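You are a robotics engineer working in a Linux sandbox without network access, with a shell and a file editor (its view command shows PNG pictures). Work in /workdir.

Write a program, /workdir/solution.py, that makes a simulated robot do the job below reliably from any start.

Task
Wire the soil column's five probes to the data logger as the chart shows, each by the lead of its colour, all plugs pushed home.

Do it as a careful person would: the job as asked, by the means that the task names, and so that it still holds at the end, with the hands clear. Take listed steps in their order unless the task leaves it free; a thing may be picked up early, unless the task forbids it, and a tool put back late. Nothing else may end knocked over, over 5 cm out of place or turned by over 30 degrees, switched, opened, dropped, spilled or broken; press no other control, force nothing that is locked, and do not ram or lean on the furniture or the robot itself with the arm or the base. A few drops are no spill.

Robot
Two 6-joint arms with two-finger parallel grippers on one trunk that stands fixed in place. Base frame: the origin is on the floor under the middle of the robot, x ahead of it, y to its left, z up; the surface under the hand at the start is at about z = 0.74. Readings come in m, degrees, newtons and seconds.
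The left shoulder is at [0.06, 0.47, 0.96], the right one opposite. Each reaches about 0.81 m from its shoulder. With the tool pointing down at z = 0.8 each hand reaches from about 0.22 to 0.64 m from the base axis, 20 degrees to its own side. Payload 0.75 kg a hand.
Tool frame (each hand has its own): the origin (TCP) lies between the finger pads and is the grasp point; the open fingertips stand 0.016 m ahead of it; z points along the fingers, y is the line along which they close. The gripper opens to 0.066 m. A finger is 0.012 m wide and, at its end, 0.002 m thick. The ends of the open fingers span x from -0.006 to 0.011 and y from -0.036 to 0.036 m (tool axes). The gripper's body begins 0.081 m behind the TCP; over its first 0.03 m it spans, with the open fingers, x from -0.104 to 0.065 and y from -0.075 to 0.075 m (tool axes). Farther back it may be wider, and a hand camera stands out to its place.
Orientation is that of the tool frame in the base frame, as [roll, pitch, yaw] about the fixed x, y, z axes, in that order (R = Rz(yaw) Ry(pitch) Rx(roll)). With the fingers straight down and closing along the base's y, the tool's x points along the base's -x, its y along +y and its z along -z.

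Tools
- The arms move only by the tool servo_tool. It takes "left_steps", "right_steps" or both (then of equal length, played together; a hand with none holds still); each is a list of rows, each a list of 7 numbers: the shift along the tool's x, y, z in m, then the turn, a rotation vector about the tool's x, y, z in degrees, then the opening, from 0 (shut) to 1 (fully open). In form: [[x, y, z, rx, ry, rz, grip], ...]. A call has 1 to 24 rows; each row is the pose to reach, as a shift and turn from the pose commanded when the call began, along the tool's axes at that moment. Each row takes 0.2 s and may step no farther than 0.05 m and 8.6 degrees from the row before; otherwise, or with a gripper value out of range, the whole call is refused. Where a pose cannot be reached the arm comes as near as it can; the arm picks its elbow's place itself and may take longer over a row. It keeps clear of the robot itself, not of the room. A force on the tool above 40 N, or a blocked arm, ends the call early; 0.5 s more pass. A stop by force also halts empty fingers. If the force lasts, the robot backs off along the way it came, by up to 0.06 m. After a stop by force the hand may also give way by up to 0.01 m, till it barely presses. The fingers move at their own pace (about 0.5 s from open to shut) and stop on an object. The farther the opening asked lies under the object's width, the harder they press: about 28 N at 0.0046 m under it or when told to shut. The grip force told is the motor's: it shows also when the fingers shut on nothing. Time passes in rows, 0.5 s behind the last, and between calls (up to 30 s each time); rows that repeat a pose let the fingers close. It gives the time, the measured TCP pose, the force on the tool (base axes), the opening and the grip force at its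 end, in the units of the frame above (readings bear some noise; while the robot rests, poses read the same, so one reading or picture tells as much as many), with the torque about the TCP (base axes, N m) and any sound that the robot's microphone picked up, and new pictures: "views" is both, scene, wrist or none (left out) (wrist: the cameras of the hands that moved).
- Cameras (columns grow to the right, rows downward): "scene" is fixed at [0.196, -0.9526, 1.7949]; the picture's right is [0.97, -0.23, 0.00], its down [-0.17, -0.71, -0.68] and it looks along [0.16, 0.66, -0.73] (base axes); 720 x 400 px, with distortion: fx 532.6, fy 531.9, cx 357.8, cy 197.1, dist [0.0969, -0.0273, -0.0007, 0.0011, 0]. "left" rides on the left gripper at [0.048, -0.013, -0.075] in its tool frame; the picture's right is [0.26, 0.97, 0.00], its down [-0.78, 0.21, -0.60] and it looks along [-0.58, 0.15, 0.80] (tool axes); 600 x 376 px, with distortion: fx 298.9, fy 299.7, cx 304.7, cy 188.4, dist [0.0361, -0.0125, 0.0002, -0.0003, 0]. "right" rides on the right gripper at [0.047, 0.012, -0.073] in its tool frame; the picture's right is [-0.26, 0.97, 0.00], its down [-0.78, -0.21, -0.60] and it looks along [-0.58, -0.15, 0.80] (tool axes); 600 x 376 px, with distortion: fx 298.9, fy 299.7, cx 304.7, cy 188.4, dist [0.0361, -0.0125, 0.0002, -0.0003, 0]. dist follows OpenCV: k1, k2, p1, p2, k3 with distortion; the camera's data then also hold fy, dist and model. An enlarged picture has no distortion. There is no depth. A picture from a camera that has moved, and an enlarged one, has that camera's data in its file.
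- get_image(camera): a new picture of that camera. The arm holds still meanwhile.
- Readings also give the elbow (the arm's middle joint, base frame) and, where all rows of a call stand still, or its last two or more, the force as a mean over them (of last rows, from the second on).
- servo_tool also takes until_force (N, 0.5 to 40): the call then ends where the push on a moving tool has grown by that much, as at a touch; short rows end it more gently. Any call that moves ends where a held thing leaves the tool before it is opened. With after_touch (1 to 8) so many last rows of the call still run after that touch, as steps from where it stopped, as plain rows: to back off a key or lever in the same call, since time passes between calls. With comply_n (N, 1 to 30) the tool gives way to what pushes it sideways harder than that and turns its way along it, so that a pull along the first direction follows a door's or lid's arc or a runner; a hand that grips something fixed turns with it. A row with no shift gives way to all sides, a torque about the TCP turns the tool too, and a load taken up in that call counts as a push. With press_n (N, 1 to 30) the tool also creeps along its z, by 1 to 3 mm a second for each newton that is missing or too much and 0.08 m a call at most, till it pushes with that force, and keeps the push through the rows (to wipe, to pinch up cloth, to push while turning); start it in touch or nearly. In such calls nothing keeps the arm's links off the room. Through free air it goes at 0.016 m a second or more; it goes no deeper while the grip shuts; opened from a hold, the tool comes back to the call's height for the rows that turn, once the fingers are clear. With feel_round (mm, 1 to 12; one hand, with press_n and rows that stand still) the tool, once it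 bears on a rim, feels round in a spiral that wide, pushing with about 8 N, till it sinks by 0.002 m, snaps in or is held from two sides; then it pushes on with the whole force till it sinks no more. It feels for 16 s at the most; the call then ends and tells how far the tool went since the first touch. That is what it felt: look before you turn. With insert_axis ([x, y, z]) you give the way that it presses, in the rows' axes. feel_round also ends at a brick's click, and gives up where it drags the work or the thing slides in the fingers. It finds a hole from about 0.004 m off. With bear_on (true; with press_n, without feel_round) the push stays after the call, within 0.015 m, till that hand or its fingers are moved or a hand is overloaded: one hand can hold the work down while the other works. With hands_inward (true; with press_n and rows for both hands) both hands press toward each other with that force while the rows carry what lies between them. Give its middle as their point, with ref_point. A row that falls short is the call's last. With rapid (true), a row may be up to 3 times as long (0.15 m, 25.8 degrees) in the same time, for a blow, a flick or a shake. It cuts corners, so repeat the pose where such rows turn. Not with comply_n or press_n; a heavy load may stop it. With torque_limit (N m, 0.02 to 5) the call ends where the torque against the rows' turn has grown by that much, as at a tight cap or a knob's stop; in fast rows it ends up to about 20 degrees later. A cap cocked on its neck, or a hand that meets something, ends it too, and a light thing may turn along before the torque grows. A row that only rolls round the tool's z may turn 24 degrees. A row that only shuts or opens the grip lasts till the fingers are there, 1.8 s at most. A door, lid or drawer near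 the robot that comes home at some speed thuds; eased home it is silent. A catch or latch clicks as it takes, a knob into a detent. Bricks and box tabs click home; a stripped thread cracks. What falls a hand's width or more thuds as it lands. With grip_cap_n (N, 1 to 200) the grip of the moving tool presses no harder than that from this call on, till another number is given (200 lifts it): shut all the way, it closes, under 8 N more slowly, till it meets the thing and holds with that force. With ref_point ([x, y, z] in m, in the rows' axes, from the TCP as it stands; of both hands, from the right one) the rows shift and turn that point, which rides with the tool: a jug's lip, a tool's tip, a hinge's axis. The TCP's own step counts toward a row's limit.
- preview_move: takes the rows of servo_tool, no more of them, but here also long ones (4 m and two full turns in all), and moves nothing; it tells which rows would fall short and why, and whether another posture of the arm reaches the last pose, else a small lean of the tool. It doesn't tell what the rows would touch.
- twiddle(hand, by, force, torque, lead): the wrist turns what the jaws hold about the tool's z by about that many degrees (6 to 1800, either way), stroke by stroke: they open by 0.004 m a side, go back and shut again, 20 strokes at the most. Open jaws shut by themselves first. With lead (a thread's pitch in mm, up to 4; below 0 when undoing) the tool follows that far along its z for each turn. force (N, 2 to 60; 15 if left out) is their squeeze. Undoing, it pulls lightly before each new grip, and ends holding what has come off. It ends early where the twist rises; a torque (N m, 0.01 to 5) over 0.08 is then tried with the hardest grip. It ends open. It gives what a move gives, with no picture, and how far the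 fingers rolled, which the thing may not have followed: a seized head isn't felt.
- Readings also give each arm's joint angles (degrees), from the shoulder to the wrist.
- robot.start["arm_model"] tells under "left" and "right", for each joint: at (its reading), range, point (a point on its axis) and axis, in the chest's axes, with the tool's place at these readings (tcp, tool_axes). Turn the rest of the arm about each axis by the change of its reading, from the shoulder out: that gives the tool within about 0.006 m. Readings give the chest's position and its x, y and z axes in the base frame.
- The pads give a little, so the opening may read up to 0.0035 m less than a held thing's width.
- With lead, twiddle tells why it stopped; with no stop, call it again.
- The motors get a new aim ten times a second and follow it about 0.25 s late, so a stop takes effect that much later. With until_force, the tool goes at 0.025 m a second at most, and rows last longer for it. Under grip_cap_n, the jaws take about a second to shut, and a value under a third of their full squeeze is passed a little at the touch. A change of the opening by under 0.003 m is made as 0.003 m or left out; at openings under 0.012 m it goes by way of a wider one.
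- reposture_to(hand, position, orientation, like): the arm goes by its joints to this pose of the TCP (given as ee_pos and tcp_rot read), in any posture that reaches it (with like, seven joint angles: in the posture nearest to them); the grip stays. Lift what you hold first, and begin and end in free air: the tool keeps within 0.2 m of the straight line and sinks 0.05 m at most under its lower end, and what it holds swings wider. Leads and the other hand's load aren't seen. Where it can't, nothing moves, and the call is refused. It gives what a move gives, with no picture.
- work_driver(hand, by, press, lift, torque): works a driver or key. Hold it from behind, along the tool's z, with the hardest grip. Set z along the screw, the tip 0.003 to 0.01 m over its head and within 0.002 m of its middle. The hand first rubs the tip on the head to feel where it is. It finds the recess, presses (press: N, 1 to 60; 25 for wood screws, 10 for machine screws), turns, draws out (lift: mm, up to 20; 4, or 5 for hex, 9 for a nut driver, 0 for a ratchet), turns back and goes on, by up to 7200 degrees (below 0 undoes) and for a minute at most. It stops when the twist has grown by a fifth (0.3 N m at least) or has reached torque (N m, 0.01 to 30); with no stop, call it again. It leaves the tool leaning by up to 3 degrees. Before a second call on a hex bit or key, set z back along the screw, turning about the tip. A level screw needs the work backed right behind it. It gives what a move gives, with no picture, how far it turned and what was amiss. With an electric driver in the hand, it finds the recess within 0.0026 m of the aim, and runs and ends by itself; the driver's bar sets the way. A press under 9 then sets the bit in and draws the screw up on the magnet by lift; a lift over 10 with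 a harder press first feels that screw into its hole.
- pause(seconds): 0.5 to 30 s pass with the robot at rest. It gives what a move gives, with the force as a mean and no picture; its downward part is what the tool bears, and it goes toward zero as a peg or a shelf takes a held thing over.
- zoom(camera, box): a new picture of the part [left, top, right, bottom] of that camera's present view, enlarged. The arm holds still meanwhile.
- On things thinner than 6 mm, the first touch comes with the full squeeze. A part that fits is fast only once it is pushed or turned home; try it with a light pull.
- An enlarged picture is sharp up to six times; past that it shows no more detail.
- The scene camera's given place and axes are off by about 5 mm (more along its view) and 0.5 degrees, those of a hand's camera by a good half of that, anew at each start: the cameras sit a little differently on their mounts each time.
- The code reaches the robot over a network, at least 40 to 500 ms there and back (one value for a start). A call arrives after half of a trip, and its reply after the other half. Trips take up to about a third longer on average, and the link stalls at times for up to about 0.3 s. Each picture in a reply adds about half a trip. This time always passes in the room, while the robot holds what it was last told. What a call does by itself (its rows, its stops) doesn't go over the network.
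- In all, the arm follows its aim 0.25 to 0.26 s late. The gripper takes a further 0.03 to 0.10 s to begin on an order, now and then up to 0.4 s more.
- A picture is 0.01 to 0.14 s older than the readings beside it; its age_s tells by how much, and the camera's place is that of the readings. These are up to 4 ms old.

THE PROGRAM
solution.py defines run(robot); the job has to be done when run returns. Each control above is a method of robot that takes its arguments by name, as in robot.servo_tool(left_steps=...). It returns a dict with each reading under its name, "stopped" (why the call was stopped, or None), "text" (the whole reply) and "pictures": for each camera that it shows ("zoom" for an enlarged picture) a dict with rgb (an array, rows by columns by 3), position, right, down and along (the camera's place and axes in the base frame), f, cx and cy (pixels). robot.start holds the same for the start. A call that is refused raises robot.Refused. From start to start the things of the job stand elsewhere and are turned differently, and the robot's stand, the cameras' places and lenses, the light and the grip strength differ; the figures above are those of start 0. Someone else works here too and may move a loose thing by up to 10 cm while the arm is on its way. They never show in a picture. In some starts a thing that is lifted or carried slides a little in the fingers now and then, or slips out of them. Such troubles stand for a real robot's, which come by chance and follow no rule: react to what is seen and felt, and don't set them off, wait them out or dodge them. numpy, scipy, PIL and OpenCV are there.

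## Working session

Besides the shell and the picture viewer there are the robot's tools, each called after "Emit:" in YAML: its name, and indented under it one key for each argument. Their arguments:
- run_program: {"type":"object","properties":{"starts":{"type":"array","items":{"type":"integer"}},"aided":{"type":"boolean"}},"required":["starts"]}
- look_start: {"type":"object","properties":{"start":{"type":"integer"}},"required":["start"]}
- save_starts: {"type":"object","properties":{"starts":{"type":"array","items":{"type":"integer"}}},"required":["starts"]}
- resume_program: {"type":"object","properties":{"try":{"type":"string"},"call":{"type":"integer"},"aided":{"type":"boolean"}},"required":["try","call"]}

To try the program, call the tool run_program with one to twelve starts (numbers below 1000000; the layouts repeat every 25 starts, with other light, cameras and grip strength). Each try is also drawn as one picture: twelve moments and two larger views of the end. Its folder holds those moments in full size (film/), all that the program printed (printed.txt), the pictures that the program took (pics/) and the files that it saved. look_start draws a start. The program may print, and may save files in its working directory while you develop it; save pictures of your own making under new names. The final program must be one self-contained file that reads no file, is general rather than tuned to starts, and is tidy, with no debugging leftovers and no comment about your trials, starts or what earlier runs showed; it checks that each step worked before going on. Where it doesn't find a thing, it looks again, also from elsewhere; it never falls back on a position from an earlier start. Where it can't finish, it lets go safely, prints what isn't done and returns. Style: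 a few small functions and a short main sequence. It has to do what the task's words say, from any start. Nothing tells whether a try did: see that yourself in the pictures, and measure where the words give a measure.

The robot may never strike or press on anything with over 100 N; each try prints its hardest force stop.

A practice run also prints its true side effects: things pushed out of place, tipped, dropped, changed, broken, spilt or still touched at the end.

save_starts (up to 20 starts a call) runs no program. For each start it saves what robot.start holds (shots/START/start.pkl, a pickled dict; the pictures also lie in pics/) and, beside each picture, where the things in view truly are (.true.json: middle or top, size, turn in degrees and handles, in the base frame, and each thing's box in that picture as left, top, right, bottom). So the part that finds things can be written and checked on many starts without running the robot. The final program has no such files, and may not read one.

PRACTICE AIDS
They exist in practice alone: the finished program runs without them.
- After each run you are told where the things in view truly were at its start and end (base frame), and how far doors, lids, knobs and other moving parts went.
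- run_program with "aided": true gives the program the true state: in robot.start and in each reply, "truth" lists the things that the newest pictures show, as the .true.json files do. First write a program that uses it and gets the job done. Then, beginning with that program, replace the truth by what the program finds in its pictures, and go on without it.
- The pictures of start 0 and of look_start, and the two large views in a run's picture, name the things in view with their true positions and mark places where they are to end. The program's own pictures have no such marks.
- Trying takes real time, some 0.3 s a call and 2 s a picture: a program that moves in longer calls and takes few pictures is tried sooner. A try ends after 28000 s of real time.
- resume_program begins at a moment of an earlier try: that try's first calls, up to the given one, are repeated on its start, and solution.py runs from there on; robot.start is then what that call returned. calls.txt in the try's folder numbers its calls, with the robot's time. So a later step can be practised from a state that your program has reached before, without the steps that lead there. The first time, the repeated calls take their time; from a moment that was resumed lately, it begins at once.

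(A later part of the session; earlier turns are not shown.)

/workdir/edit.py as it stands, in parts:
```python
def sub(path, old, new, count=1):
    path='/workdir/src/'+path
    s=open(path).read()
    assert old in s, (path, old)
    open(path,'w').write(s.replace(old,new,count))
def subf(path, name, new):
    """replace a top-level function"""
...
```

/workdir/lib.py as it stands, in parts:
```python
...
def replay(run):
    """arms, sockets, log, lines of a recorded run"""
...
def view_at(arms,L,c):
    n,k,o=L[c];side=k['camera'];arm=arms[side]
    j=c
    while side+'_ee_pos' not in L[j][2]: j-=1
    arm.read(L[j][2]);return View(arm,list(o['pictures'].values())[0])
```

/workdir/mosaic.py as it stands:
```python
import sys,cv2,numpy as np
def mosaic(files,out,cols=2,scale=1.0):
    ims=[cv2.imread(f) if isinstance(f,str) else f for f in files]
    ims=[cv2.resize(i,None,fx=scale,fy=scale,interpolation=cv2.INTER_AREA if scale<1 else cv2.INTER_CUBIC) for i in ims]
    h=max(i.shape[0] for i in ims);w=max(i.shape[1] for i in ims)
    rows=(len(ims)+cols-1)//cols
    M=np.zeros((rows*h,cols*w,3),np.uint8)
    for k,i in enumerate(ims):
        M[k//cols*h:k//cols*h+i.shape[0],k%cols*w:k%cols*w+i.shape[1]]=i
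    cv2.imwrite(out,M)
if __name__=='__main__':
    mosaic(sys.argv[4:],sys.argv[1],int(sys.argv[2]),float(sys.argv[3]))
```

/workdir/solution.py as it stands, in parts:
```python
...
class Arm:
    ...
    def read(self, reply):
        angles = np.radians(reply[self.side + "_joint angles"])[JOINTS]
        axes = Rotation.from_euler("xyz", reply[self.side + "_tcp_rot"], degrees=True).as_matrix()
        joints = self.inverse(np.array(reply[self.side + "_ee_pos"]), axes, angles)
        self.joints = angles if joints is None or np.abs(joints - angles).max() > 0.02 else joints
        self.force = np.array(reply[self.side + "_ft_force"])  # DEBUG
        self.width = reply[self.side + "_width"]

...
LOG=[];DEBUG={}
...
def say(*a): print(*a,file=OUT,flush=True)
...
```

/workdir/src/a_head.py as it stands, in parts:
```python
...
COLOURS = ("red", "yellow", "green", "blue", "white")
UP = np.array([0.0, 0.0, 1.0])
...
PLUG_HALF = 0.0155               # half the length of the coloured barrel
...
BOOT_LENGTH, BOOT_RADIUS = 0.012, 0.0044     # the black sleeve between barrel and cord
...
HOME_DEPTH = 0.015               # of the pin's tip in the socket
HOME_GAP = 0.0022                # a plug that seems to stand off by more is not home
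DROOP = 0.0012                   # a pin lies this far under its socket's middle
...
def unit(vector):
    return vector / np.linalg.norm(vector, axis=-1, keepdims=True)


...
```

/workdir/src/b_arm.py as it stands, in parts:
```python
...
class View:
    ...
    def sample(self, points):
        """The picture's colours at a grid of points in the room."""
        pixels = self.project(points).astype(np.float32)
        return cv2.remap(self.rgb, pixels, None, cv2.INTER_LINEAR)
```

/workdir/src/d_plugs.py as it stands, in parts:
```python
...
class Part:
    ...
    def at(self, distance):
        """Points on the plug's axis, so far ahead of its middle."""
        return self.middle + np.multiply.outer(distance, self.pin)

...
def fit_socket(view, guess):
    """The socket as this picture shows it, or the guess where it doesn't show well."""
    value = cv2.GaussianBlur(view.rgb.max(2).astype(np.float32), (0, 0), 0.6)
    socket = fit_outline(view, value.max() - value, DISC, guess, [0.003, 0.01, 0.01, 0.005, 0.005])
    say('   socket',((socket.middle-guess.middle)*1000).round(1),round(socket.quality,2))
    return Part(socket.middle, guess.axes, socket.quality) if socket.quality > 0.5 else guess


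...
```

```bash
cd /workdir && cat src/f_pick.py src/g_insert.py
```

```text
# ---------------------------------------------------------------- taking a plug from the bench

def fixture_box(side, sockets):
    half, height = FIXTURE[side]
    x, y, _ = sockets[2].middle
    return np.array([x, y - half, 0.0]), np.array([x + 0.2, y + half, BENCH_Z + height])


def plug_box(socket):
    return socket.middle - [0.05, 0.008, 0.06], socket.middle + [0.0, 0.008, 0.008]


def hand_points(opening):
    """Points on the outside of the fingers, their rail and the cameras, in the tool's frame."""
    def sheet(first, second):
        return np.linspace(np.linspace(*first, 4), np.linspace(*second, 4), 9).reshape(-1, 3)

    tip, knuckle = opening / 2 + 0.002, opening / 2 + 0.028
    half = np.vstack([
        sheet(([-0.004, tip, FINGERTIP], [0.009, tip, FINGERTIP]), ([-0.03, knuckle, -0.053], [0.022, knuckle, -0.053])),
        sheet(([-0.022, 0, -0.078], [0.02, 0, -0.078]), ([-0.022, 0.076, -0.078], [0.02, 0.076, -0.078])),
        [[-0.104, 0.022, -0.095], [0.065, 0.025, -0.072]]])
    return np.vstack([half, half * [1, -1, 1]])


def hand_clearance(place, axes, opening, boxes):
    return clearance(place + hand_points(opening) @ axes.T, boxes).min()


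def travel(arm, place, axes):
    """Go to a pose above the height of the fixtures."""
    here, now = arm.pose()
    if here[2] < SAFE_Z - 0.01 and arm.reaches([(here, now), ([*here[:2], SAFE_Z], now)], 0):
        arm.move([*here[:2], SAFE_Z])
    arm.move(place, axes)


def scan(arm, colours, boxes):
    """Look over this hand's half of the bench; returns the clearest plug seen of each colour."""
    found = {}
    arm.opening = FULL_OPENING
    for x, y, tilt in SCAN:
        place, axes = np.array([x, y * arm.sign, 0.98]), tool_axes(0, tilt)
        wanted = [colour for colour in colours if colour not in found or found[colour].quality < 0.85]
        if wanted and arm.posture(place, axes) is not None:
            travel(arm, place, axes)
            view = arm.look()
            for colour in wanted:
                for plug in find_plugs(view, colour, boxes):
                    clearer = colour not in found or plug.quality > found[colour].quality
                    if clearer and plug.middle[1] * arm.sign > REACH_Y[arm.side]:
                        found[colour] = plug
    return found


# Place and tilt of the hand for looking over the bench.
SCAN = ((0.33, 0.27, -25), (0.33, 0.42, -25), (0.33, 0.12, -25), (0.33, 0.57, -25), (0.43, 0.5, -15), (0.43, 0.35, -15),
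        (0.43, 0.2, -15), (0.4, 0.05, -10), (0.26, 0.2, -25), (0.26, 0.35, -25), (0.26, 0.5, -25))


def look_closely(arm, colour, guess, boxes, attempt):
    """Find a plug again from close by, from a second side if need be."""
    arm.opening = FULL_OPENING
    for side in (0, -60) if attempt % 2 == 0 else (35, -30):
        for turn, tilt, roll in product((0, 40, -40, 90, -90, 180), (10, -5, 25), (0, 15, -15)):
            axes = tool_axes(heading_of(guess.pin) + (side + turn) * arm.sign, tilt, roll)
            place = aim(arm.view, guess.middle, 125, 0.23, axes)
            if hand_clearance(place, axes, arm.opening, boxes) > 0.015 and arm.reaches([(place, axes)], 5):
                travel(arm, place, axes)
                plugs = [plug for plug in find_plugs(arm.look(), colour, boxes)
                         if plug.quality > 0.7 - 0.04 * attempt and np.linalg.norm(plug.middle - guess.middle) < 0.15]
                say('  close',len(LOG)-1,[(p.middle.round(3).tolist(),round(heading_of(p.pin)),float(round(p.pin[2],2)),float(round(p.quality,2))) for p in plugs])
                if plugs:
                    return max(plugs, key=lambda plug: plug.quality)
                break
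    raise Trouble(f"the {colour} plug was not found")


Grasp = namedtuple("Grasp", "back turn tilt roll opening")     # back: how far behind the barrel's middle


def grasp_pose(plug, grasp, height):
    """The hand's pose for this grasp, so far above the place where the fingertips meet the bench."""
    heading = heading_of(plug.pin) + grasp.turn
    axes = tool_axes(heading, grasp.tilt + np.degrees(plug.pin[2]) * np.cos(np.radians(grasp.turn)), grasp.roll)
    return plug.at(-grasp.back) - axes @ HOLD - height * tool_axes(heading, 0, grasp.roll)[:, 2], axes


def plan_grasp(arm, plug, boxes, openings):
    """The grasp that the things round the plug allow: by the barrel and upright if it may be, else by the cord."""
    plans = []
    rolls = (0, 5, -5, 10, -10, 15, -15, 20, -20, 25, -25, 35, -35)
    for grasp in map(Grasp._make, product((0, 0.02, 0.04), (0, 180), (15, 10, 22, 0), rolls, openings)):
        free = min(hand_clearance(*grasp_pose(plug, grasp, height), grasp.opening, boxes) for height in (0, 0.025))
        cost = abs(grasp.roll) + abs(grasp.tilt - 15) * 0.7 - 1000 * grasp.opening + 4000 * max(0.008 - free, 0)
        if free > -0.001:
            plans.append((cost + 2500 * grasp.back + grasp.turn / 3, grasp))
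    for _, grasp in sorted(plans):
        if arm.reaches(grasp_pose(plug, grasp, height) for height in (-0.005, 0.04, 0.11)):
            return grasp
    raise Trouble("the hand cannot get at the plug")


def pick(arm, colour, plug, grasp):
    """Take a plug from the bench and lift it; returns it in the hand's frame."""
    say('  plan',tuple(grasp))
    arm.opening = grasp.opening
    arm.move(*grasp_pose(plug, grasp, 0.11))
    arm.move(*grasp_pose(plug, grasp, 0.035))
    seen = fit_lying(arm.look(), colour, plug)
    say('  hover',len(LOG)-1,seen.middle,seen.pin[2].round(2),round(heading_of(seen.pin),1),round(seen.quality,2))
    if seen.quality > 0.5:
        plug = seen
    elif not grasp.back:
        raise Trouble(f"the {colour} plug has moved")
    slant = abs(np.sin(np.radians(grasp.roll))) / 2       # a rolled hand meets the bench with one finger first
    for height in (0.02, 0.009, 0.003, 0.0005):
        arm.move(*grasp_pose(plug, grasp, height + slant * arm.opening))
    if abs(grasp.roll) > 5:
        arm.grip(0.018)
        arm.move(*grasp_pose(plug, grasp, slant * 0.015))
    arm.grip(0)
    held = plug.seen_from(*arm.pose())
    say('  grip',arm.width,held.middle,arm.force)
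    place, axes = grasp_pose(plug, grasp, 0.085)
    arm.move(place - 0.015 * plug.pin, axes)
    if grasp.back or grasp.turn or abs(arm.width - HELD_WIDTH) > 0.002:
        raise Trouble(f"the {colour} plug has to be gripped anew")
    return Part(np.array([held.middle[0], 0, HOLD[2]]), rot(np.cross(held.pin, unit(held.pin * [1, 0, 1]))) @ held.axes)


def over_bench(arm, spot, headings, heights):
    """Poses at these heights over a spot on the bench, for the first of the headings that the arm reaches."""
    for heading in headings:
        poses = [(np.array([*spot[:2], BENCH_Z + height]), tool_axes(heading * arm.sign, 15)) for height in heights]
        if arm.reaches(poses):
            return poses
    return []


def put_down(arm, spot):
    """Lay whatever the fingers hold on the bench at this spot, and open them."""
    if arm.opening == 0 and arm.width > 0.001:
        for pose in over_bench(arm, spot, (80, 60, 100, 40, 0, -40), (0.11, 0.045, 0.03, 0.024, 0.0205)):
            arm.move(*pose)
    arm.grip(0.028)
    if arm.pose()[0][2] < SAFE_Z - 0.03:
        back_off(arm, 0.06)


def back_off(arm, distance):
    """Draw the hand back along its fingers."""
    place, axes = arm.pose()
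    arm.move(place - distance * axes[:, 2], step=0.015)


# ---------------------------------------------------------------- plugging in

GOOD_HOLD = Part(HOLD, tool_axes(0, 15).T)       # a plug as it should lie in the hand's frame


def measure_held(arm, view, colour, held):
    """The plug in the hand's frame; once measured, it counts as slid only where the picture clearly shows so."""
    if abs(arm.width - HELD_WIDTH) > 0.003:
        raise Trouble(f"the {colour} plug slipped from the fingers")
    best = held
    mark = fit_plug(view, colour, held.carried(*view.hand), [0.0004] * 3 + [0.006] * 2, [0.001]).quality if held.quality else 0
    kept=mark  # DEBUG
    for swing in (0, 0.25, -0.25, 0.5, -0.5):
        guess = Part(held.middle, rot([0, swing, 0]) @ held.axes).carried(*view.hand)
        plug = fit_plug(view, colour, guess, [0.006, 0.002, 0.004, 0.15, 0.03]).seen_from(*view.hand)
        between_fingers = abs(plug.middle[1]) < 0.002 and plug.middle[2] < 0.023
        if between_fingers and plug.quality > np.clip(mark + 0.08, 0.4, 0.68):
            best, mark = plug, plug.quality
        if mark > 0.68:
            break
    say('   held',len(LOG)-1,(best.middle*1000).round(1),'tilt',np.degrees(np.arctan2(best.pin[2],-best.pin[0])).round(1),'yaw',np.degrees(best.pin[1]).round(1),round(best.quality,2),'KEPT %.2f'%kept if best is held else '')
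    return best


def aligned(held, socket, roll, depth):
    """The hand's pose at which the pin's tip is this deep in the socket (below zero: before it)."""
    axes = tool_axes(heading_of(socket.pin), 15, roll)
    turn = np.cross(axes @ held.pin, socket.pin)
    axes = rot(unit(turn + 1e-9) * np.arccos(np.clip(axes @ held.pin @ socket.pin, -1, 1))) @ axes
    return socket.at(depth - PLUG_TIP) - DROOP * UP - axes @ held.middle, axes


def best_roll(arm, held, socket):
    """The roll about the pin that leaves the joints room."""
    def merit(roll):
        postures = [arm.posture(*aligned(held, socket, roll, depth)) for depth in (-0.08, 0.025)]
        return min(-99 if joints is None else min(arm.room(joints), 20) for joints in postures) - abs(roll) / 10

    return max(-arm.sign * np.arange(0, 31, 5), key=merit)


def sits_well(arm, held, socket, roll):
    """Whether the plug lies deep in the fingers, and so that they stay clear of the socket's face."""
    face = socket.middle - [0, 0.1, 0.1], np.array([*socket.middle[:2] + 0.1, BENCH_Z + FIXTURE[arm.side][1]])
    return held.middle[2] < 0.0175 and hand_clearance(*aligned(held, socket, roll, HOME_DEPTH), 0.024, [face]) > -0.003


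def tip_in(arm, held, socket):
    """The pin's tip in the socket's frame: depth, to the left, up."""
    return (held.carried(*arm.pose()).at(PLUG_TIP) + DROOP * UP - socket.middle) @ socket.axes


def look_at_held(arm, colour, held, socket):
    """Measure the held plug over the plain bench; returns it and the roll with which it goes into the socket."""
    for pose in over_bench(arm, socket.at(-0.135) + [0, 0.03 * arm.sign, 0], (55, 40, 70, 25, 0), [0.105]):
        arm.move(*pose)
    view = arm.zoom(held.carried(*arm.pose()).at(np.array([-PLUG_HALF, PLUG_TIP])))
    held = measure_held(arm, view, colour, Part(held.middle, held.axes))
    return held, best_roll(arm, held, socket)


def approach(arm, colour, held, socket, roll):
    """Bring the pin's tip to the socket's mouth, correcting both by sight; returns them as last seen."""
    for depth, height in ((-0.07, 0.025), (-0.035, 0), (-0.018, 0), (-0.01, 0), (-0.005, 0), (-0.002, 0)):
        if not sits_well(arm, held, socket, roll):
            raise Trouble(f"the {colour} plug sits badly in the fingers")
        place, axes = aligned(held, socket, roll, depth)
        arm.move(place + height * UP, axes)
        if -0.04 < depth < -0.015:
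            view = arm.zoom(np.vstack([held.carried(*arm.pose()).at(-PLUG_HALF), socket.middle]))
            held, socket = measure_held(arm, view, colour, held), fit_socket(view, socket)
    return held, socket


def push_home(arm, held, socket, roll):
    """Push the pin in along its axis, harder where it sticks, until it snaps home."""
    force, lead, tip = 3.0, np.zeros(3), tip_in(arm, held, socket)
    say('   tip',(tip*1000).round(1))
    for _ in range(40):
        place, axes = aligned(held, socket, roll, tip[0])
        reply = arm.press(place + socket.axes @ lead, axes, force * socket.pin)
        last, tip = tip, tip_in(arm, held, socket)
        say('   push',len(LOG)-1,force,(tip*1000).round(1),arm.force,reply['stopped'],'SNAP' if 'snap' in reply['text'] else '','POP' if 'pop' in reply['text'] else '')
        if reply["stopped"] or "snap" in reply["text"]:
            return not reply["stopped"]
        if tip[0] > HOME_DEPTH + 0.008 or force > (13 if tip[0] < 0.005 else 34):
            break
        if tip[0] - last[0] < 0.0012:
            force += 2 if tip[0] < 0.005 else 3
        lead = np.clip(lead - tip * [0, 0.5, 0.5], -0.003, 0.003)     # steer against the pin's leaning
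    return False


def draw_out(arm, held, socket, roll):
    """Pull the held plug straight back until its pin is free."""
    for force in range(3, 31, 3):
        depth = tip_in(arm, held, socket)[0]
        if depth < -0.003:
            break
        arm.press(*aligned(held, socket, roll, depth - 0.002), -force * socket.pin)
    arm.move(*aligned(held, socket, roll, -0.04))


def let_go(arm):
    """Take the load off the hand, open it a little and lift it clear."""
    arm.move(*arm.pose())
    arm.grip(0.024)
    back_off(arm, 0.045)


def plug_in(arm, colour, held, socket):
    """Carry the held plug to its socket, push it home and let go."""
    for _ in range(3):
        held, roll = look_at_held(arm, colour, held, socket)
        say('  roll',roll)
        held, mouth = approach(arm, colour, held, socket, roll)
        if push_home(arm, held, mouth, roll):
            return let_go(arm)
        draw_out(arm, held, mouth, roll)
    raise Trouble(f"the {colour} plug would not go home")


def seat_gap(view, socket):
    """How far a plug stands off this socket, told by its black boot between barrel and cord; None if there is none."""
    behind = np.arange(-0.01, BOOT_LENGTH + 0.0065, 0.0005)         # the barrel's back
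    barrel, boot, cord = behind < 0, (behind >= 0) & (behind < BOOT_LENGTH - 0.0025), behind > BOOT_LENGTH + 0.0015
    gaps = np.arange(-0.003, 0.013, 0.00025)
    line = socket.at(-2 * PLUG_HALF - behind - gaps[:, None]) + BOOT_RADIUS * UP
    value = np.array([view.sample(line + side * socket.axes[:, 1]).max(2) for side in np.linspace(-0.002, 0.002, 5)])
    dark = value[..., boot].mean(2) + 10
    ratios = np.array([value[..., barrel].mean(2), value[..., cord].mean(2)]) / dark
    side, best = np.unravel_index(ratios.prod(0).argmax(), dark.shape)
    say('   seat',len(LOG)-1,round(gaps[best]*1000,1),ratios[:, side, best].round(2))
    return gaps[best] if ratios[:, side, best].min() > 1.3 else None


def is_home(arm, socket):
    """Look whether a plug is home in this socket; if it stands off, push it once more."""
    roll = best_roll(arm, GOOD_HOLD, socket)
    place, axes = aligned(GOOD_HOLD, socket, roll, HOME_DEPTH - 0.005)
    arm.opening = 0.028
    for second_look in (False, True):
        arm.move(place - 0.055 * axes[:, 2], axes)
        gap = seat_gap(arm.zoom(socket.at(np.array([-0.05, 0.0]))), socket)
        if gap is None or gap < HOME_GAP or second_look:
            return gap is not None and gap < HOME_GAP
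        grip_place, _ = aligned(GOOD_HOLD, socket, roll, HOME_DEPTH - gap)
        for height in (0.025, 0.008, 0):
            arm.move(grip_place - height * axes[:, 2], axes)
        arm.grip(0)
        push_home(arm, GOOD_HOLD, socket, roll)
        let_go(arm)
```

```bash
cd /workdir && cat src/h_main.py src/z_debug.py; cat t32.py; cat lib.py; cat edit.py
```

```text
# ---------------------------------------------------------------- the job

def next_colour(found, sockets, failures):
    """First a plug whose cord won't come to hang over another; then one that a cord might sweep off the
    bench's near edge; then those nearest to the sockets."""
    def rank(colour):
        offsets = [plug.middle - sockets[colour].middle for other, plug in found.items() if other != colour]
        covered = sum(abs(offset[1]) < 0.06 and offset[0] > -0.11 for offset in offsets)
        distance = sockets[colour].middle[0] - found[colour].middle[0]
        return failures[colour], covered, -distance if distance > NEAR_EDGE else distance

    return min(found, key=rank)


def connect(arm, colour, guess, socket, boxes, attempt):
    """One attempt to take a plug from the bench and put it in its socket.  The hand is empty afterwards."""
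    try:
        plug = look_closely(arm, colour, guess, boxes, attempt)
        grasp = plan_grasp(arm, plug, boxes, (0.028, 0.024, 0.021)[attempt % 3:])
        plug_in(arm, colour, pick(arm, colour, plug, grasp), socket)
        return is_home(arm, socket)
    except Trouble as trouble:
        say('TROUBLE',len(LOG)-1,trouble)
        print(trouble)
        x = np.clip(guess.middle[0] - socket.middle[0], -0.19, -0.11) + socket.middle[0] - 0.025 * (attempt % 3)
        put_down(arm, [x, guess.middle[1]])
        return False


def wire(arm, sockets, colours, boxes):
    """Put this hand's end of each of these leads in its socket."""
    failures, found, done = dict.fromkeys(colours, 0), {}, [colour for colour in sockets if colour not in colours]
    while todo := [colour for colour in colours if colour not in done and failures[colour] < ATTEMPTS]:
        missing = [colour for colour in todo if colour not in found]
        found.update(scan(arm, missing, boxes))
        for colour in missing:
            failures[colour] += 2 * (colour not in found)
        if found:
            colour = next_colour(found, sockets, failures)
            say('==',arm.side,colour,len(LOG),found[colour].middle,round(heading_of(found[colour].pin)),round(found[colour].quality,2))
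            obstacles = boxes + [plug_box(sockets[other]) for other in done]
            if connect(arm, colour, found.pop(colour), sockets[colour], obstacles, failures[colour]):
                done.append(colour)
            else:
                failures[colour] += 1


def inspect(arm, sockets):
    """Look along the row; returns the colours whose plugs are not home."""
    row = sorted(sockets, key=lambda colour: sockets[colour].middle[1])
    travel(arm, sockets[row[0]].middle + [-0.12, 0, 0.1], tool_axes(0, 15, best_roll(arm, GOOD_HOLD, sockets[row[0]])))
    return [colour for colour in row if not is_home(arm, sockets[colour])]


def park(arm):
    travel(arm, [0.27, 0.47 * arm.sign, 1.03], tool_axes(0, 0))


def twice(step, *arguments):
    """Try a step once more if it fails."""
    try:
        return step(*arguments)
    except Trouble as trouble:
        print(trouble)
        return step(*arguments)


def learn_layout(left, right):
    """For each arm, the socket that each colour belongs in; and the boxes that the hands keep out of."""
    park(right)
    probes, sightings = twice(survey_sockets, left)
    channels = twice(find_channels, left, probes)
    say(channels)
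    park(left)
    inputs, _ = twice(survey_sockets, right)
    park(right)
    sockets = {left: probes_by_colour(probes, sightings), right: {colour: inputs[channels[colour] - 1] for colour in COLOURS}}
    return sockets, [fixture_box("left", probes), fixture_box("right", inputs)]


def work(arm, step, *arguments):
    """Let one arm do a step and then stand clear.  Returns the step's result, or None if it broke off."""
    try:
        return step(arm, *arguments)
    except Trouble as trouble:
        say('BROKE OFF',len(LOG)-1,trouble)
        print(trouble)
        arm.grip(0.028)
    finally:
        twice(park, arm)


def main(robot):
    arms = Arm(robot, "left"), Arm(robot, "right")
    todo = {arm: COLOURS for arm in arms}
    try:
        sockets, boxes = learn_layout(*arms)
        for _ in range(ROUNDS):
            for arm in arms:
                if todo[arm]:
                    work(arm, wire, sockets[arm], todo[arm], boxes)
            for arm in arms:
                loose = work(arm, inspect, sockets[arm])
                todo[arm] = todo[arm] if loose is None else loose
            if not any(todo.values()):
                return print("All ten plugs are home.")
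    except Trouble as trouble:
        say('GAVE UP',len(LOG)-1,trouble)
        print(trouble)
    for arm, name in zip(arms, ("probes", "logger")):
        if todo[arm]:
            print(f"Not plugged into the {name}:", ", ".join(todo[arm]))


import pickle, traceback
np.set_printoptions(precision=4, suppress=True, linewidth=200)
LOG=[];DEBUG={}
OUT=open('out.txt','w') if __name__!='lib' else None
def say(*a): print(*a,file=OUT,flush=True)
def trace(arm,place,axes,o):
    p,R=arm.pose()
    say('  ',len(LOG)-1,arm.side[0],'to',np.asarray(place),'err',((p-place)*1000).round(1),'' if axes is None else np.degrees(rotvec(R@axes.T)).round(1),'F',arm.force,'w',arm.width,'t',o['t'],o['text'].split('t: ')[0][:260].strip(),[l for l in o['text'].split('\n') if 'heard' in l])
def slim(o):
    o=dict(o)
    if 'pictures' in o: o['pictures']={c:{**p,'rgb':cv2.imencode('.jpg',np.ascontiguousarray(p['rgb']),[1,97,cv2.IMWRITE_JPEG_SAMPLING_FACTOR,cv2.IMWRITE_JPEG_SAMPLING_FACTOR_444])[1]} for c,p in o['pictures'].items()}
    return o
class Rec:
    def __init__(s, robot):
        s.r=robot; s.Refused=robot.Refused; s.start=robot.start
        LOG.append(('start',{},slim(robot.start)))
    def __getattr__(s,n):
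        f=getattr(s.r,n)
        def g(**k):
            o=f(**k); LOG.append((n,k,slim(o)))
            return o
        return g
def run(robot):
    try:
        main(Rec(robot))
    except Exception:
        say(traceback.format_exc()); print(traceback.format_exc()[-400:])
    finally:
        pickle.dump(LOG,open('log.pkl','wb'))
import lib
from lib import *
out=[]
lib.say=lambda *a: out.append(a)
res=[]
for run in sorted(glob.glob('runs/019_*')):
    arms,socks,L,lines=replay(run)
    for l in lines:
        w=l.split()
        if w and w[0]=='seat':
            c=int(w[1]);v=view_at(arms,L,c);side=v.arm.side
            seat_gap(v,socks[side][w[2]]);res.append((side,w[2],out[-1][2],out[-1][3].min(),run[9:],c))
for side in ('left','right'):
    for col in COLOURS:
        a=np.array([o[2:4] for o in res if o[:2]==(side,col) and o[3]>1.3])
        print(side,col,len(a),np.percentile(a[:,0],[0,50,100]).round(1),np.percentile(a[:,1],[0,50]).round(2))
print([(o[0],o[1],float(o[2]),round(float(o[3]),2),o[4],o[5]) for o in res if o[3]<=1.5])
import pickle,json,glob,time,numpy as np
src=''.join(open(f).read() for f in sorted(glob.glob('/workdir/src/*.py')))
exec(src)
from mosaic import mosaic
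class Fake:
    def __init__(s,start): s.start=start
def load(run):
    L=pickle.load(open(run+'/log.pkl','rb'))
    for n,k,o in L:
        for p in o.get('pictures',{}).values():
            if p['rgb'].ndim<3: p['rgb']=cv2.imdecode(p['rgb'],1)
    return L
def views_of(run,side,errors=None):
    L=load(run);a=Arm(Fake(L[0][2]),side);V=[]
    if errors is not None:a.errors=errors
    for i,(n,k,o) in enumerate(L):
        if side+'_ee_pos' in o:a.read(o)
        for c,p in o.get('pictures',{}).items():
            if c==side or c=='zoom' and k['camera']==side:
                v=View(a,p);v.call=i;v.zoom=c=='zoom';v.truth=o.get('truth');v.width=a.width;V.append(v)
    return a,V
def recal(a,V,verbose=True):
    V=[v for v in V if not v.zoom and v.width>0.06 and v.call>0]
    for k,v in enumerate(V):
        five=whole_row(v,find_discs(v))
        if five is not None:break
    else: return None
    S=[(v,list(enumerate(five)))]
    row,_=adjust(a,S,np.r_[v.on_level(five[2],SOCKET_Z)[0],0],np.zeros(3))
    for v in V[k+1:]:
        v.update(a.errors)
        S.append((v,match_discs(v,find_discs(v),socket_row(row,SOCKET_PITCH[a.side]))))
        row,_=adjust(a,S,row,np.zeros(3))
    row,m=adjust(a,S,row,camera_shift(V),'cauchy')
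    if verbose:print(a.side,np.degrees(a.errors[:6]).round(2),(a.errors[6:9]*1000).round(1),np.degrees(a.errors[9:]).round(2),row,len(m),np.percentile(m,[50,90]).round(2),[len(p) for v,p in S])
    return row
def draw(im,v,p,col=(255,0,255),shape=BARREL):
    pts,_=outline(v,shape,p);px=v.project(p.middle+pts@p.axes.T)
    cv2.polylines(im,[(px*16).astype(np.int32)],True,col,1,cv2.LINE_AA,4)
    t=v.project(p.at(PLUG_TIP if shape is BARREL else 0));cv2.circle(im,tuple((t*16).astype(int)),40,col,1,cv2.LINE_AA,4)
import re
def replay(run):
    """arms, sockets, log, lines of a recorded run"""
    L=load(run);lines=open(run+'/out.txt').read().split('\n');arms={};socks={}
    for l in lines:
        if ' cal ' in l:
            side=l.split()[0];a=[np.array(x.split(),float) for x in re.findall(r'\[([^\]]*)\]',l)[:4]]
            arm=Arm(Fake(L[0][2]),side);arm.errors=np.r_[np.radians(a[0]),a[1]/1000,np.radians(a[2])];arms[side]=arm
            S=[Part(p,rot([0,0,np.radians(a[3][3])])) for p in socket_row(a[3],SOCKET_PITCH[side])]
            socks[side]=dict(zip(COLOURS,S if side=='left' else [S[i] for i in (1,0,3,4,2)]))
    return arms,socks,L,lines
def view_at(arms,L,c):
    n,k,o=L[c];side=k['camera'];arm=arms[side]
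    j=c
    while side+'_ee_pos' not in L[j][2]: j-=1
    arm.read(L[j][2]);return View(arm,list(o['pictures'].values())[0])
def sub(path, old, new, count=1):
    path='/workdir/src/'+path
    s=open(path).read()
    assert old in s, (path, old)
    open(path,'w').write(s.replace(old,new,count))
def subf(path, name, new):
    """replace a top-level function"""
    import re
    path='/workdir/src/'+path
    s=open(path).read()
    m=re.search(r'^def '+name+r'\(.*?(?=^\S)|^def '+name+r'\(.*\Z',s,re.S|re.M)
    a=s.index('def '+name+'(');m=re.search(r'\n\n\n|\Z',s[a:])
    open(path,'w').write(s[:a]+new.strip('\n')+s[a+m.start():])
```

```bash
cd /workdir && cat > t33.py <<'EOF'
import lib
from lib import *
def seat2(view, socket):
    behind = np.arange(-0.01, BOOT_LENGTH + 0.0065, 0.0005)
    barrel, boot, cord = behind < 0, (behind >= 0) & (behind < BOOT_LENGTH - 0.0025), behind > BOOT_LENGTH + 0.0015
    used = barrel|boot|cord
    gaps = np.arange(-0.003, 0.013, 0.00025)
    line = socket.at(-2 * PLUG_HALF - behind - gaps[:, None]) + BOOT_RADIUS * UP
    value = np.array([view.sample(line + side * socket.axes[:, 1]).max(2) for side in np.linspace(-0.002, 0.002, 5)]).astype(float)
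    dark = value[..., boot].mean(2) + 10
    ratios = np.array([value[..., barrel].mean(2), value[..., cord].mean(2)]) / dark
    pat=(~boot[used]).astype(float);pat=unit(pat-pat.mean())
    v=value[...,used];v=unit(v-v.mean(2,keepdims=True)+1e-6)
    corr=v@pat
    side,best=np.unravel_index(corr.argmax(),corr.shape)
    return gaps[best]*1000,corr[side,best],ratios[:,side,best].min()
res=[]
for run in sorted(glob.glob('runs/019_*')+glob.glob('runs/018_*')):
    arms,socks,L,lines=replay(run)
    for l in lines:
        w=l.split()
        if w and w[0]=='seat':
            c=int(w[1]);v=view_at(arms,L,c);side=v.arm.side
            res.append((side,w[2],*seat2(v,socks[side][w[2]]),run[5:],c))
for side in ('left','right'):
    for col in COLOURS:
        a=np.array([o[2:5] for o in res if o[:2]==(side,col) and o[3]>0.68])
        print(side,col,len(a),np.percentile(a[:,0],[0,50,100]).round(1),np.percentile(a[:,1],[0,50]).round(2),np.percentile(a[:,2],[0,50]).round(2))
print([(o[0],o[1],float(o[2].round(1)),round(float(o[3]),2),round(float(o[4]),2),o[5],o[6]) for o in res if o[3]<=0.78 or o[4]<1.5])
EOF
time python t33.py
```

```text
Traceback (most recent call last):
  File "/workdir/t33.py", line 23, in <module>
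    c=int(w[1]);v=view_at(arms,L,c);side=v.arm.side
ValueError: invalid literal for int() with base 10: '['

real	0m0.427s
user	0m0.556s
sys	0m0.059s
```

```bash
cd /workdir && sed -i "s/+glob.glob('runs\/018_\*')//" t33.py && time python t33.py
```

```text
left red 18 [-1.  -0.2  0.5] [1. 1.] [2.16 2.58]
left yellow 19 [-1.2 -0.5  0.8] [1. 1.] [2.18 2.69]
left green 18 [-1.  -0.5  1. ] [0.99 0.99] [2.12 2.22]
left blue 17 [-0.7 -0.2  0.5] [0.72 1.  ] [1.15 2.49]
left white 18 [-0.5  0.   0.5] [0.77 1.  ] [1.32 2.97]
right red 18 [-0.7 -0.2  0.5] [0.97 1.  ] [2.44 2.99]
right yellow 18 [-0.7 -0.2  0.8] [0.83 1.  ] [1.65 2.86]
right green 15 [-1.  -0.5  2. ] [0.68 0.99] [1.11 2.24]
right blue 18 [-0.7 -0.4  1.3] [0.99 1.  ] [2.47 2.67]
right white 18 [-0.7 -0.1  0.3] [1. 1.] [2.99 3.41]
[('left', 'white', 0.0, 0.77, 1.32, '019_start11', 358), ('left', 'blue', 0.0, 0.72, 1.15, '019_start11', 964), ('right', 'green', 2.0, 0.68, 1.11, '019_start3', 1496), ('right', 'green', 1.0, 0.68, 1.1, '019_start3', 1912), ('right', 'green', 2.0, 0.68, 1.08, '019_start3', 2344)]
real	0m2.678s
user	0m2.568s
sys	0m0.257s
```

```bash
cd /workdir && sed -i 's/o\[3\]<=0.78 or/o[3]<=0.95 or/' t33.py && python t33.py | tail -1; cat t30.py
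```

```text
[('left', 'white', -0.2, 0.86, 2.31, '019_start0', 250), ('left', 'white', -0.5, 0.87, 2.32, '019_start10', 358), ('right', 'yellow', 0.5, 0.93, 2.41, '019_start10', 886), ('left', 'white', 0.0, 0.77, 1.32, '019_start11', 358), ('left', 'blue', 0.0, 0.72, 1.15, '019_start11', 964), ('left', 'white', -0.2, 0.84, 1.71, '019_start12', 235), ('left', 'blue', 0.3, 0.94, 1.74, '019_start12', 501), ('right', 'yellow', 0.0, 0.83, 1.65, '019_start21', 971), ('right', 'yellow', 0.0, 0.88, 1.87, '019_start21', 1028), ('left', 'white', -0.2, 0.88, 1.89, '019_start3', 470), ('right', 'green', 2.0, 0.68, 1.11, '019_start3', 1496), ('right', 'green', 1.0, 0.68, 1.1, '019_start3', 1912), ('right', 'green', 2.0, 0.68, 1.08, '019_start3', 2344), ('left', 'white', 0.3, 0.9, 2.59, '019_start5', 259), ('right', 'yellow', 0.3, 0.86, 1.85, '019_start8', 593)]
from lib import *
import sys
ims=[]
for a in sys.argv[3:]:
    s,calls=a.split(':')
    L=load(f'runs/{s}')
    for c in map(int,calls.split(',')):
        im=np.ascontiguousarray(list(L[c][2]['pictures'].values())[0]['rgb'][...,::-1]);cv2.putText(im,'%s/%d'%(s[9:],c),(5,25),0,0.8,(0,255,255),2);ims.append(im)
mosaic(ims,'v/a.png',int(sys.argv[1]),float(sys.argv[2]))
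```

```bash
cd /workdir && python t30.py 3 0.6 019_start11:358,964 019_start21:971 019_start12:235,501 019_start3:1496
```

```text
(no output)
```

View /workdir/v/a.png

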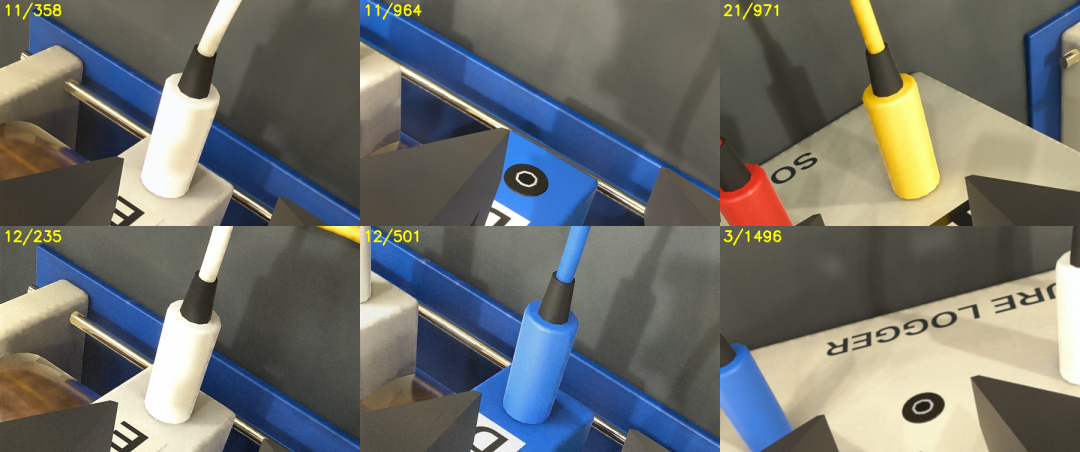

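```bash
cd /workdir && cat > t33.py <<'EOF'
import lib
from lib import *
lib.say=lambda *a:None
def seat2(view, socket):
    behind = np.arange(-0.01, BOOT_LENGTH + 0.0055, 0.0005)
    barrel, boot, cord = behind < 0, (behind >= 0) & (behind < BOOT_LENGTH - 0.0025), behind > BOOT_LENGTH + 0.0015
    used = barrel|boot|cord
    gaps = np.arange(-0.003, 0.013, 0.00025)
    line = socket.at(-2 * PLUG_HALF - behind - gaps[:, None]) + BOOT_RADIUS * UP
    value = np.array([view.sample(line + side * socket.axes[:, 1]).max(2) for side in np.linspace(-0.004, 0.004, 9)]).astype(float)
    value[...,cord]=value[...,cord].max(0)
    value=value[2:-2]
    dark = value[..., boot].mean(2) + 10
    ratios = np.array([value[..., barrel].mean(2), value[..., cord].mean(2)]) / dark
    pat=(~boot[used]).astype(float);pat=unit(pat-pat.mean())
    v=value[...,used];v=unit(v-v.mean(2,keepdims=True)+1e-6)
    corr=v@pat
    side,best=np.unravel_index(corr.argmax(),corr.shape)
    return gaps[best]*1000,corr[side,best],ratios[:,side,best].min(),fit_socket(view,socket).quality
res=[]
for run in sorted(glob.glob('runs/019_*')):
    arms,socks,L,lines=replay(run)
    for l in lines:
        w=l.split()
        if w and w[0]=='seat':
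            c=int(w[1]);v=view_at(arms,L,c);side=v.arm.side
            res.append((side,w[2],*seat2(v,socks[side][w[2]]),run[5:],c))
for side in ('left','right'):
    for col in COLOURS:
        a=np.array([o[2:5] for o in res if o[:2]==(side,col) and o[3]>0.8])
        print(side,col,len(a),np.percentile(a[:,0],[0,50,100]).round(1),np.percentile(a[:,1],[0,50]).round(2),np.percentile(a[:,2],[0,50]).round(2))
print([(o[0],o[1],float(o[2].round(1)),round(float(o[3]),2),round(float(o[4]),2),round(float(o[5]),2),o[6],o[7]) for o in res if o[3]<=0.97 or o[4]<1.8 or o[5]>0])
EOF
time python t33.py
```

```text
left red 18 [-1.  -0.2  0.5] [1. 1.] [2.16 2.59]
left yellow 19 [-1.2 -0.5  0.8] [1. 1.] [2.16 2.69]
left green 18 [-0.7 -0.2  1. ] [0.98 1.  ] [2.18 2.34]
left blue 16 [-0.5 -0.1  0.8] [0.99 1.  ] [2.23 2.56]
left white 18 [-0.5  0.   4. ] [1. 1.] [2.   3.36]
right red 18 [-0.7 -0.2  0.5] [0.99 1.  ] [2.67 2.99]
right yellow 18 [-0.7 -0.2  0.8] [0.93 1.  ] [2.33 2.96]
right green 14 [-1.  -0.4  0. ] [0.99 0.99] [2.24 2.3 ]
right blue 18 [-0.7 -0.2  1. ] [0.99 1.  ] [2.61 2.77]
right white 18 [-0.7 -0.1  0.5] [1. 1.] [2.99 3.41]
[('right', 'yellow', 0.5, 0.93, 2.41, 0.0, '019_start10', 886), ('left', 'blue', 0.0, 0.75, 1.19, 1.0, '019_start11', 964), ('right', 'green', 2.0, 0.71, 1.16, 1.0, '019_start3', 1496), ('right', 'green', 1.0, 0.71, 1.15, 1.0, '019_start3', 1912), ('right', 'green', 2.0, 0.71, 0.98, 1.0, '019_start3', 2344)]
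real	0m5.707s
user	0m5.690s
sys	0m0.220s
```

```bash
cd /workdir && cat > t33.py <<'EOF'
import lib
from lib import *
lib.say=lambda *a:None
def seat2(view, socket):
    behind = np.r_[np.arange(-0.01, BOOT_LENGTH - 0.0025, 0.0005), BOOT_LENGTH + np.arange(0.002, 0.0055, 0.0005)]
    cord = behind > BOOT_LENGTH
    pattern = (behind < 0) | cord
    gaps = np.arange(-0.003, 0.013, 0.00025)
    line = socket.at(-2 * PLUG_HALF - behind - gaps[:, None]) + BOOT_RADIUS * UP
    value = np.array([view.sample(line + side * socket.axes[:, 1]).max(2) for side in np.linspace(-0.004, 0.004, 9)])
    value[...,cord]=value[...,cord].max(0)
    likeness = unit(value[2:-2] - value[2:-2].mean(2,keepdims=True)+1e-6) @ unit(pattern-pattern.mean())
    g=gaps[likeness.argmax(1)][likeness.max(1)>0.85]*1000
    return (g.min(),np.median(g),len(g)) if len(g) else (99,99,0)
res=[]
for run in sorted(glob.glob('runs/019_*')):
    arms,socks,L,lines=replay(run)
    for l in lines:
        w=l.split()
        if w and w[0]=='seat':
            c=int(w[1]);v=view_at(arms,L,c);side=v.arm.side
            res.append((side,w[2],*seat2(v,socks[side][w[2]]),run[5:],c))
for side in ('left','right'):
    for col in COLOURS:
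        a=np.array([o[2:5] for o in res if o[:2]==(side,col) and o[4]>0])
        print(side,col,len(a),np.percentile(a[:,0],[0,50,100]).round(1),np.percentile(a[:,1],[0,50,100]).round(2),np.percentile(a[:,2],[0,50]).round(2))
print([o for o in res if o[4]<3])
EOF
time python t33.py
```

```text
left red 18 [-1.  -0.2  0.3] [-0.75 -0.25  0.25] [5. 5.]
left yellow 19 [-1.2 -0.5  0.8] [-1.25 -0.5   0.75] [5. 5.]
left green 18 [-1.  -0.5  1. ] [-1.  -0.5  1. ] [5. 5.]
left blue 16 [-0.7 -0.2  0.3] [-0.75  0.    0.75] [5. 5.]
left white 18 [-0.5  0.   0.5] [-0.25  0.25  0.75] [3. 5.]
right red 18 [-0.7 -0.2  0.5] [-0.75  0.    0.5 ] [5. 5.]
right yellow 18 [-0.7 -0.2  0.8] [-0.5   0.    1.25] [1. 5.]
right green 14 [-1.  -0.5  0. ] [-0.75 -0.37  0.  ] [5. 5.]
right blue 18 [-0.7 -0.5  1. ] [-0.75 -0.25  1.  ] [5. 5.]
right white 18 [-0.7 -0.2  0.3] [-0.5   0.    0.25] [5. 5.]
[('right', 'yellow', np.float64(0.500000000000003), np.float64(0.500000000000003), 1, '019_start10', 886), ('left', 'blue', 99, 99, 0, '019_start11', 964), ('right', 'green', 99, 99, 0, '019_start3', 1496), ('right', 'green', 99, 99, 0, '019_start3', 1912), ('right', 'green', 99, 99, 0, '019_start3', 2344)]
real	0m2.868s
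user	0m2.785s
sys	0m0.284s
```

```bash
cd /workdir && cat > e1.py <<'EOF'
from edit import *
subf('g_insert.py','seat_gap','''
def seat_gap(view, socket):
    """How far a plug stands off this socket, told by its black boot between barrel and cord; None if there is none."""
    behind = np.r_[np.arange(-0.01, BOOT_LENGTH - 0.0025, 0.0005), BOOT_LENGTH + np.arange(0.002, 0.0055, 0.0005)]
    barrel, cord = behind < 0, behind > BOOT_LENGTH
    gaps = np.arange(-0.003, 0.013, 0.00025)
    line = socket.at(-2 * PLUG_HALF - behind - gaps[:, None]) + BOOT_RADIUS * UP
    value = np.array([view.sample(line + side * socket.axes[:, 1]).max(2) for side in np.linspace(-0.004, 0.004, 9)])
    value[..., cord] = value[..., cord].max(0)       # the cord may bend aside
    value, bright = value[2:-2], barrel | cord
    likeness = unit(value - value.mean(2, keepdims=True) + 1e-6) @ unit(bright - bright.mean())
    seen = gaps[likeness.argmax(1)][likeness.max(1) > 0.83]
    say('   seat',len(LOG)-1,(seen*1000).round(1),likeness.max().round(2))
    return seen.min() if len(seen) and not fit_socket(view, socket).quality else None
''')
sub('a_head.py','HOME_GAP = 0.0022 ','HOME_GAP = 0.0025 ')
EOF
python e1.py; grep -n "quality" src/c_sockets.py src/h_main.py | head; cat src/*.py > solution.py; python -c "import ast;ast.parse(open('solution.py').read())"
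```

```text
src/h_main.py:40:            say('==',arm.side,colour,len(LOG),found[colour].middle,round(heading_of(found[colour].pin)),round(found[colour].quality,2))
```

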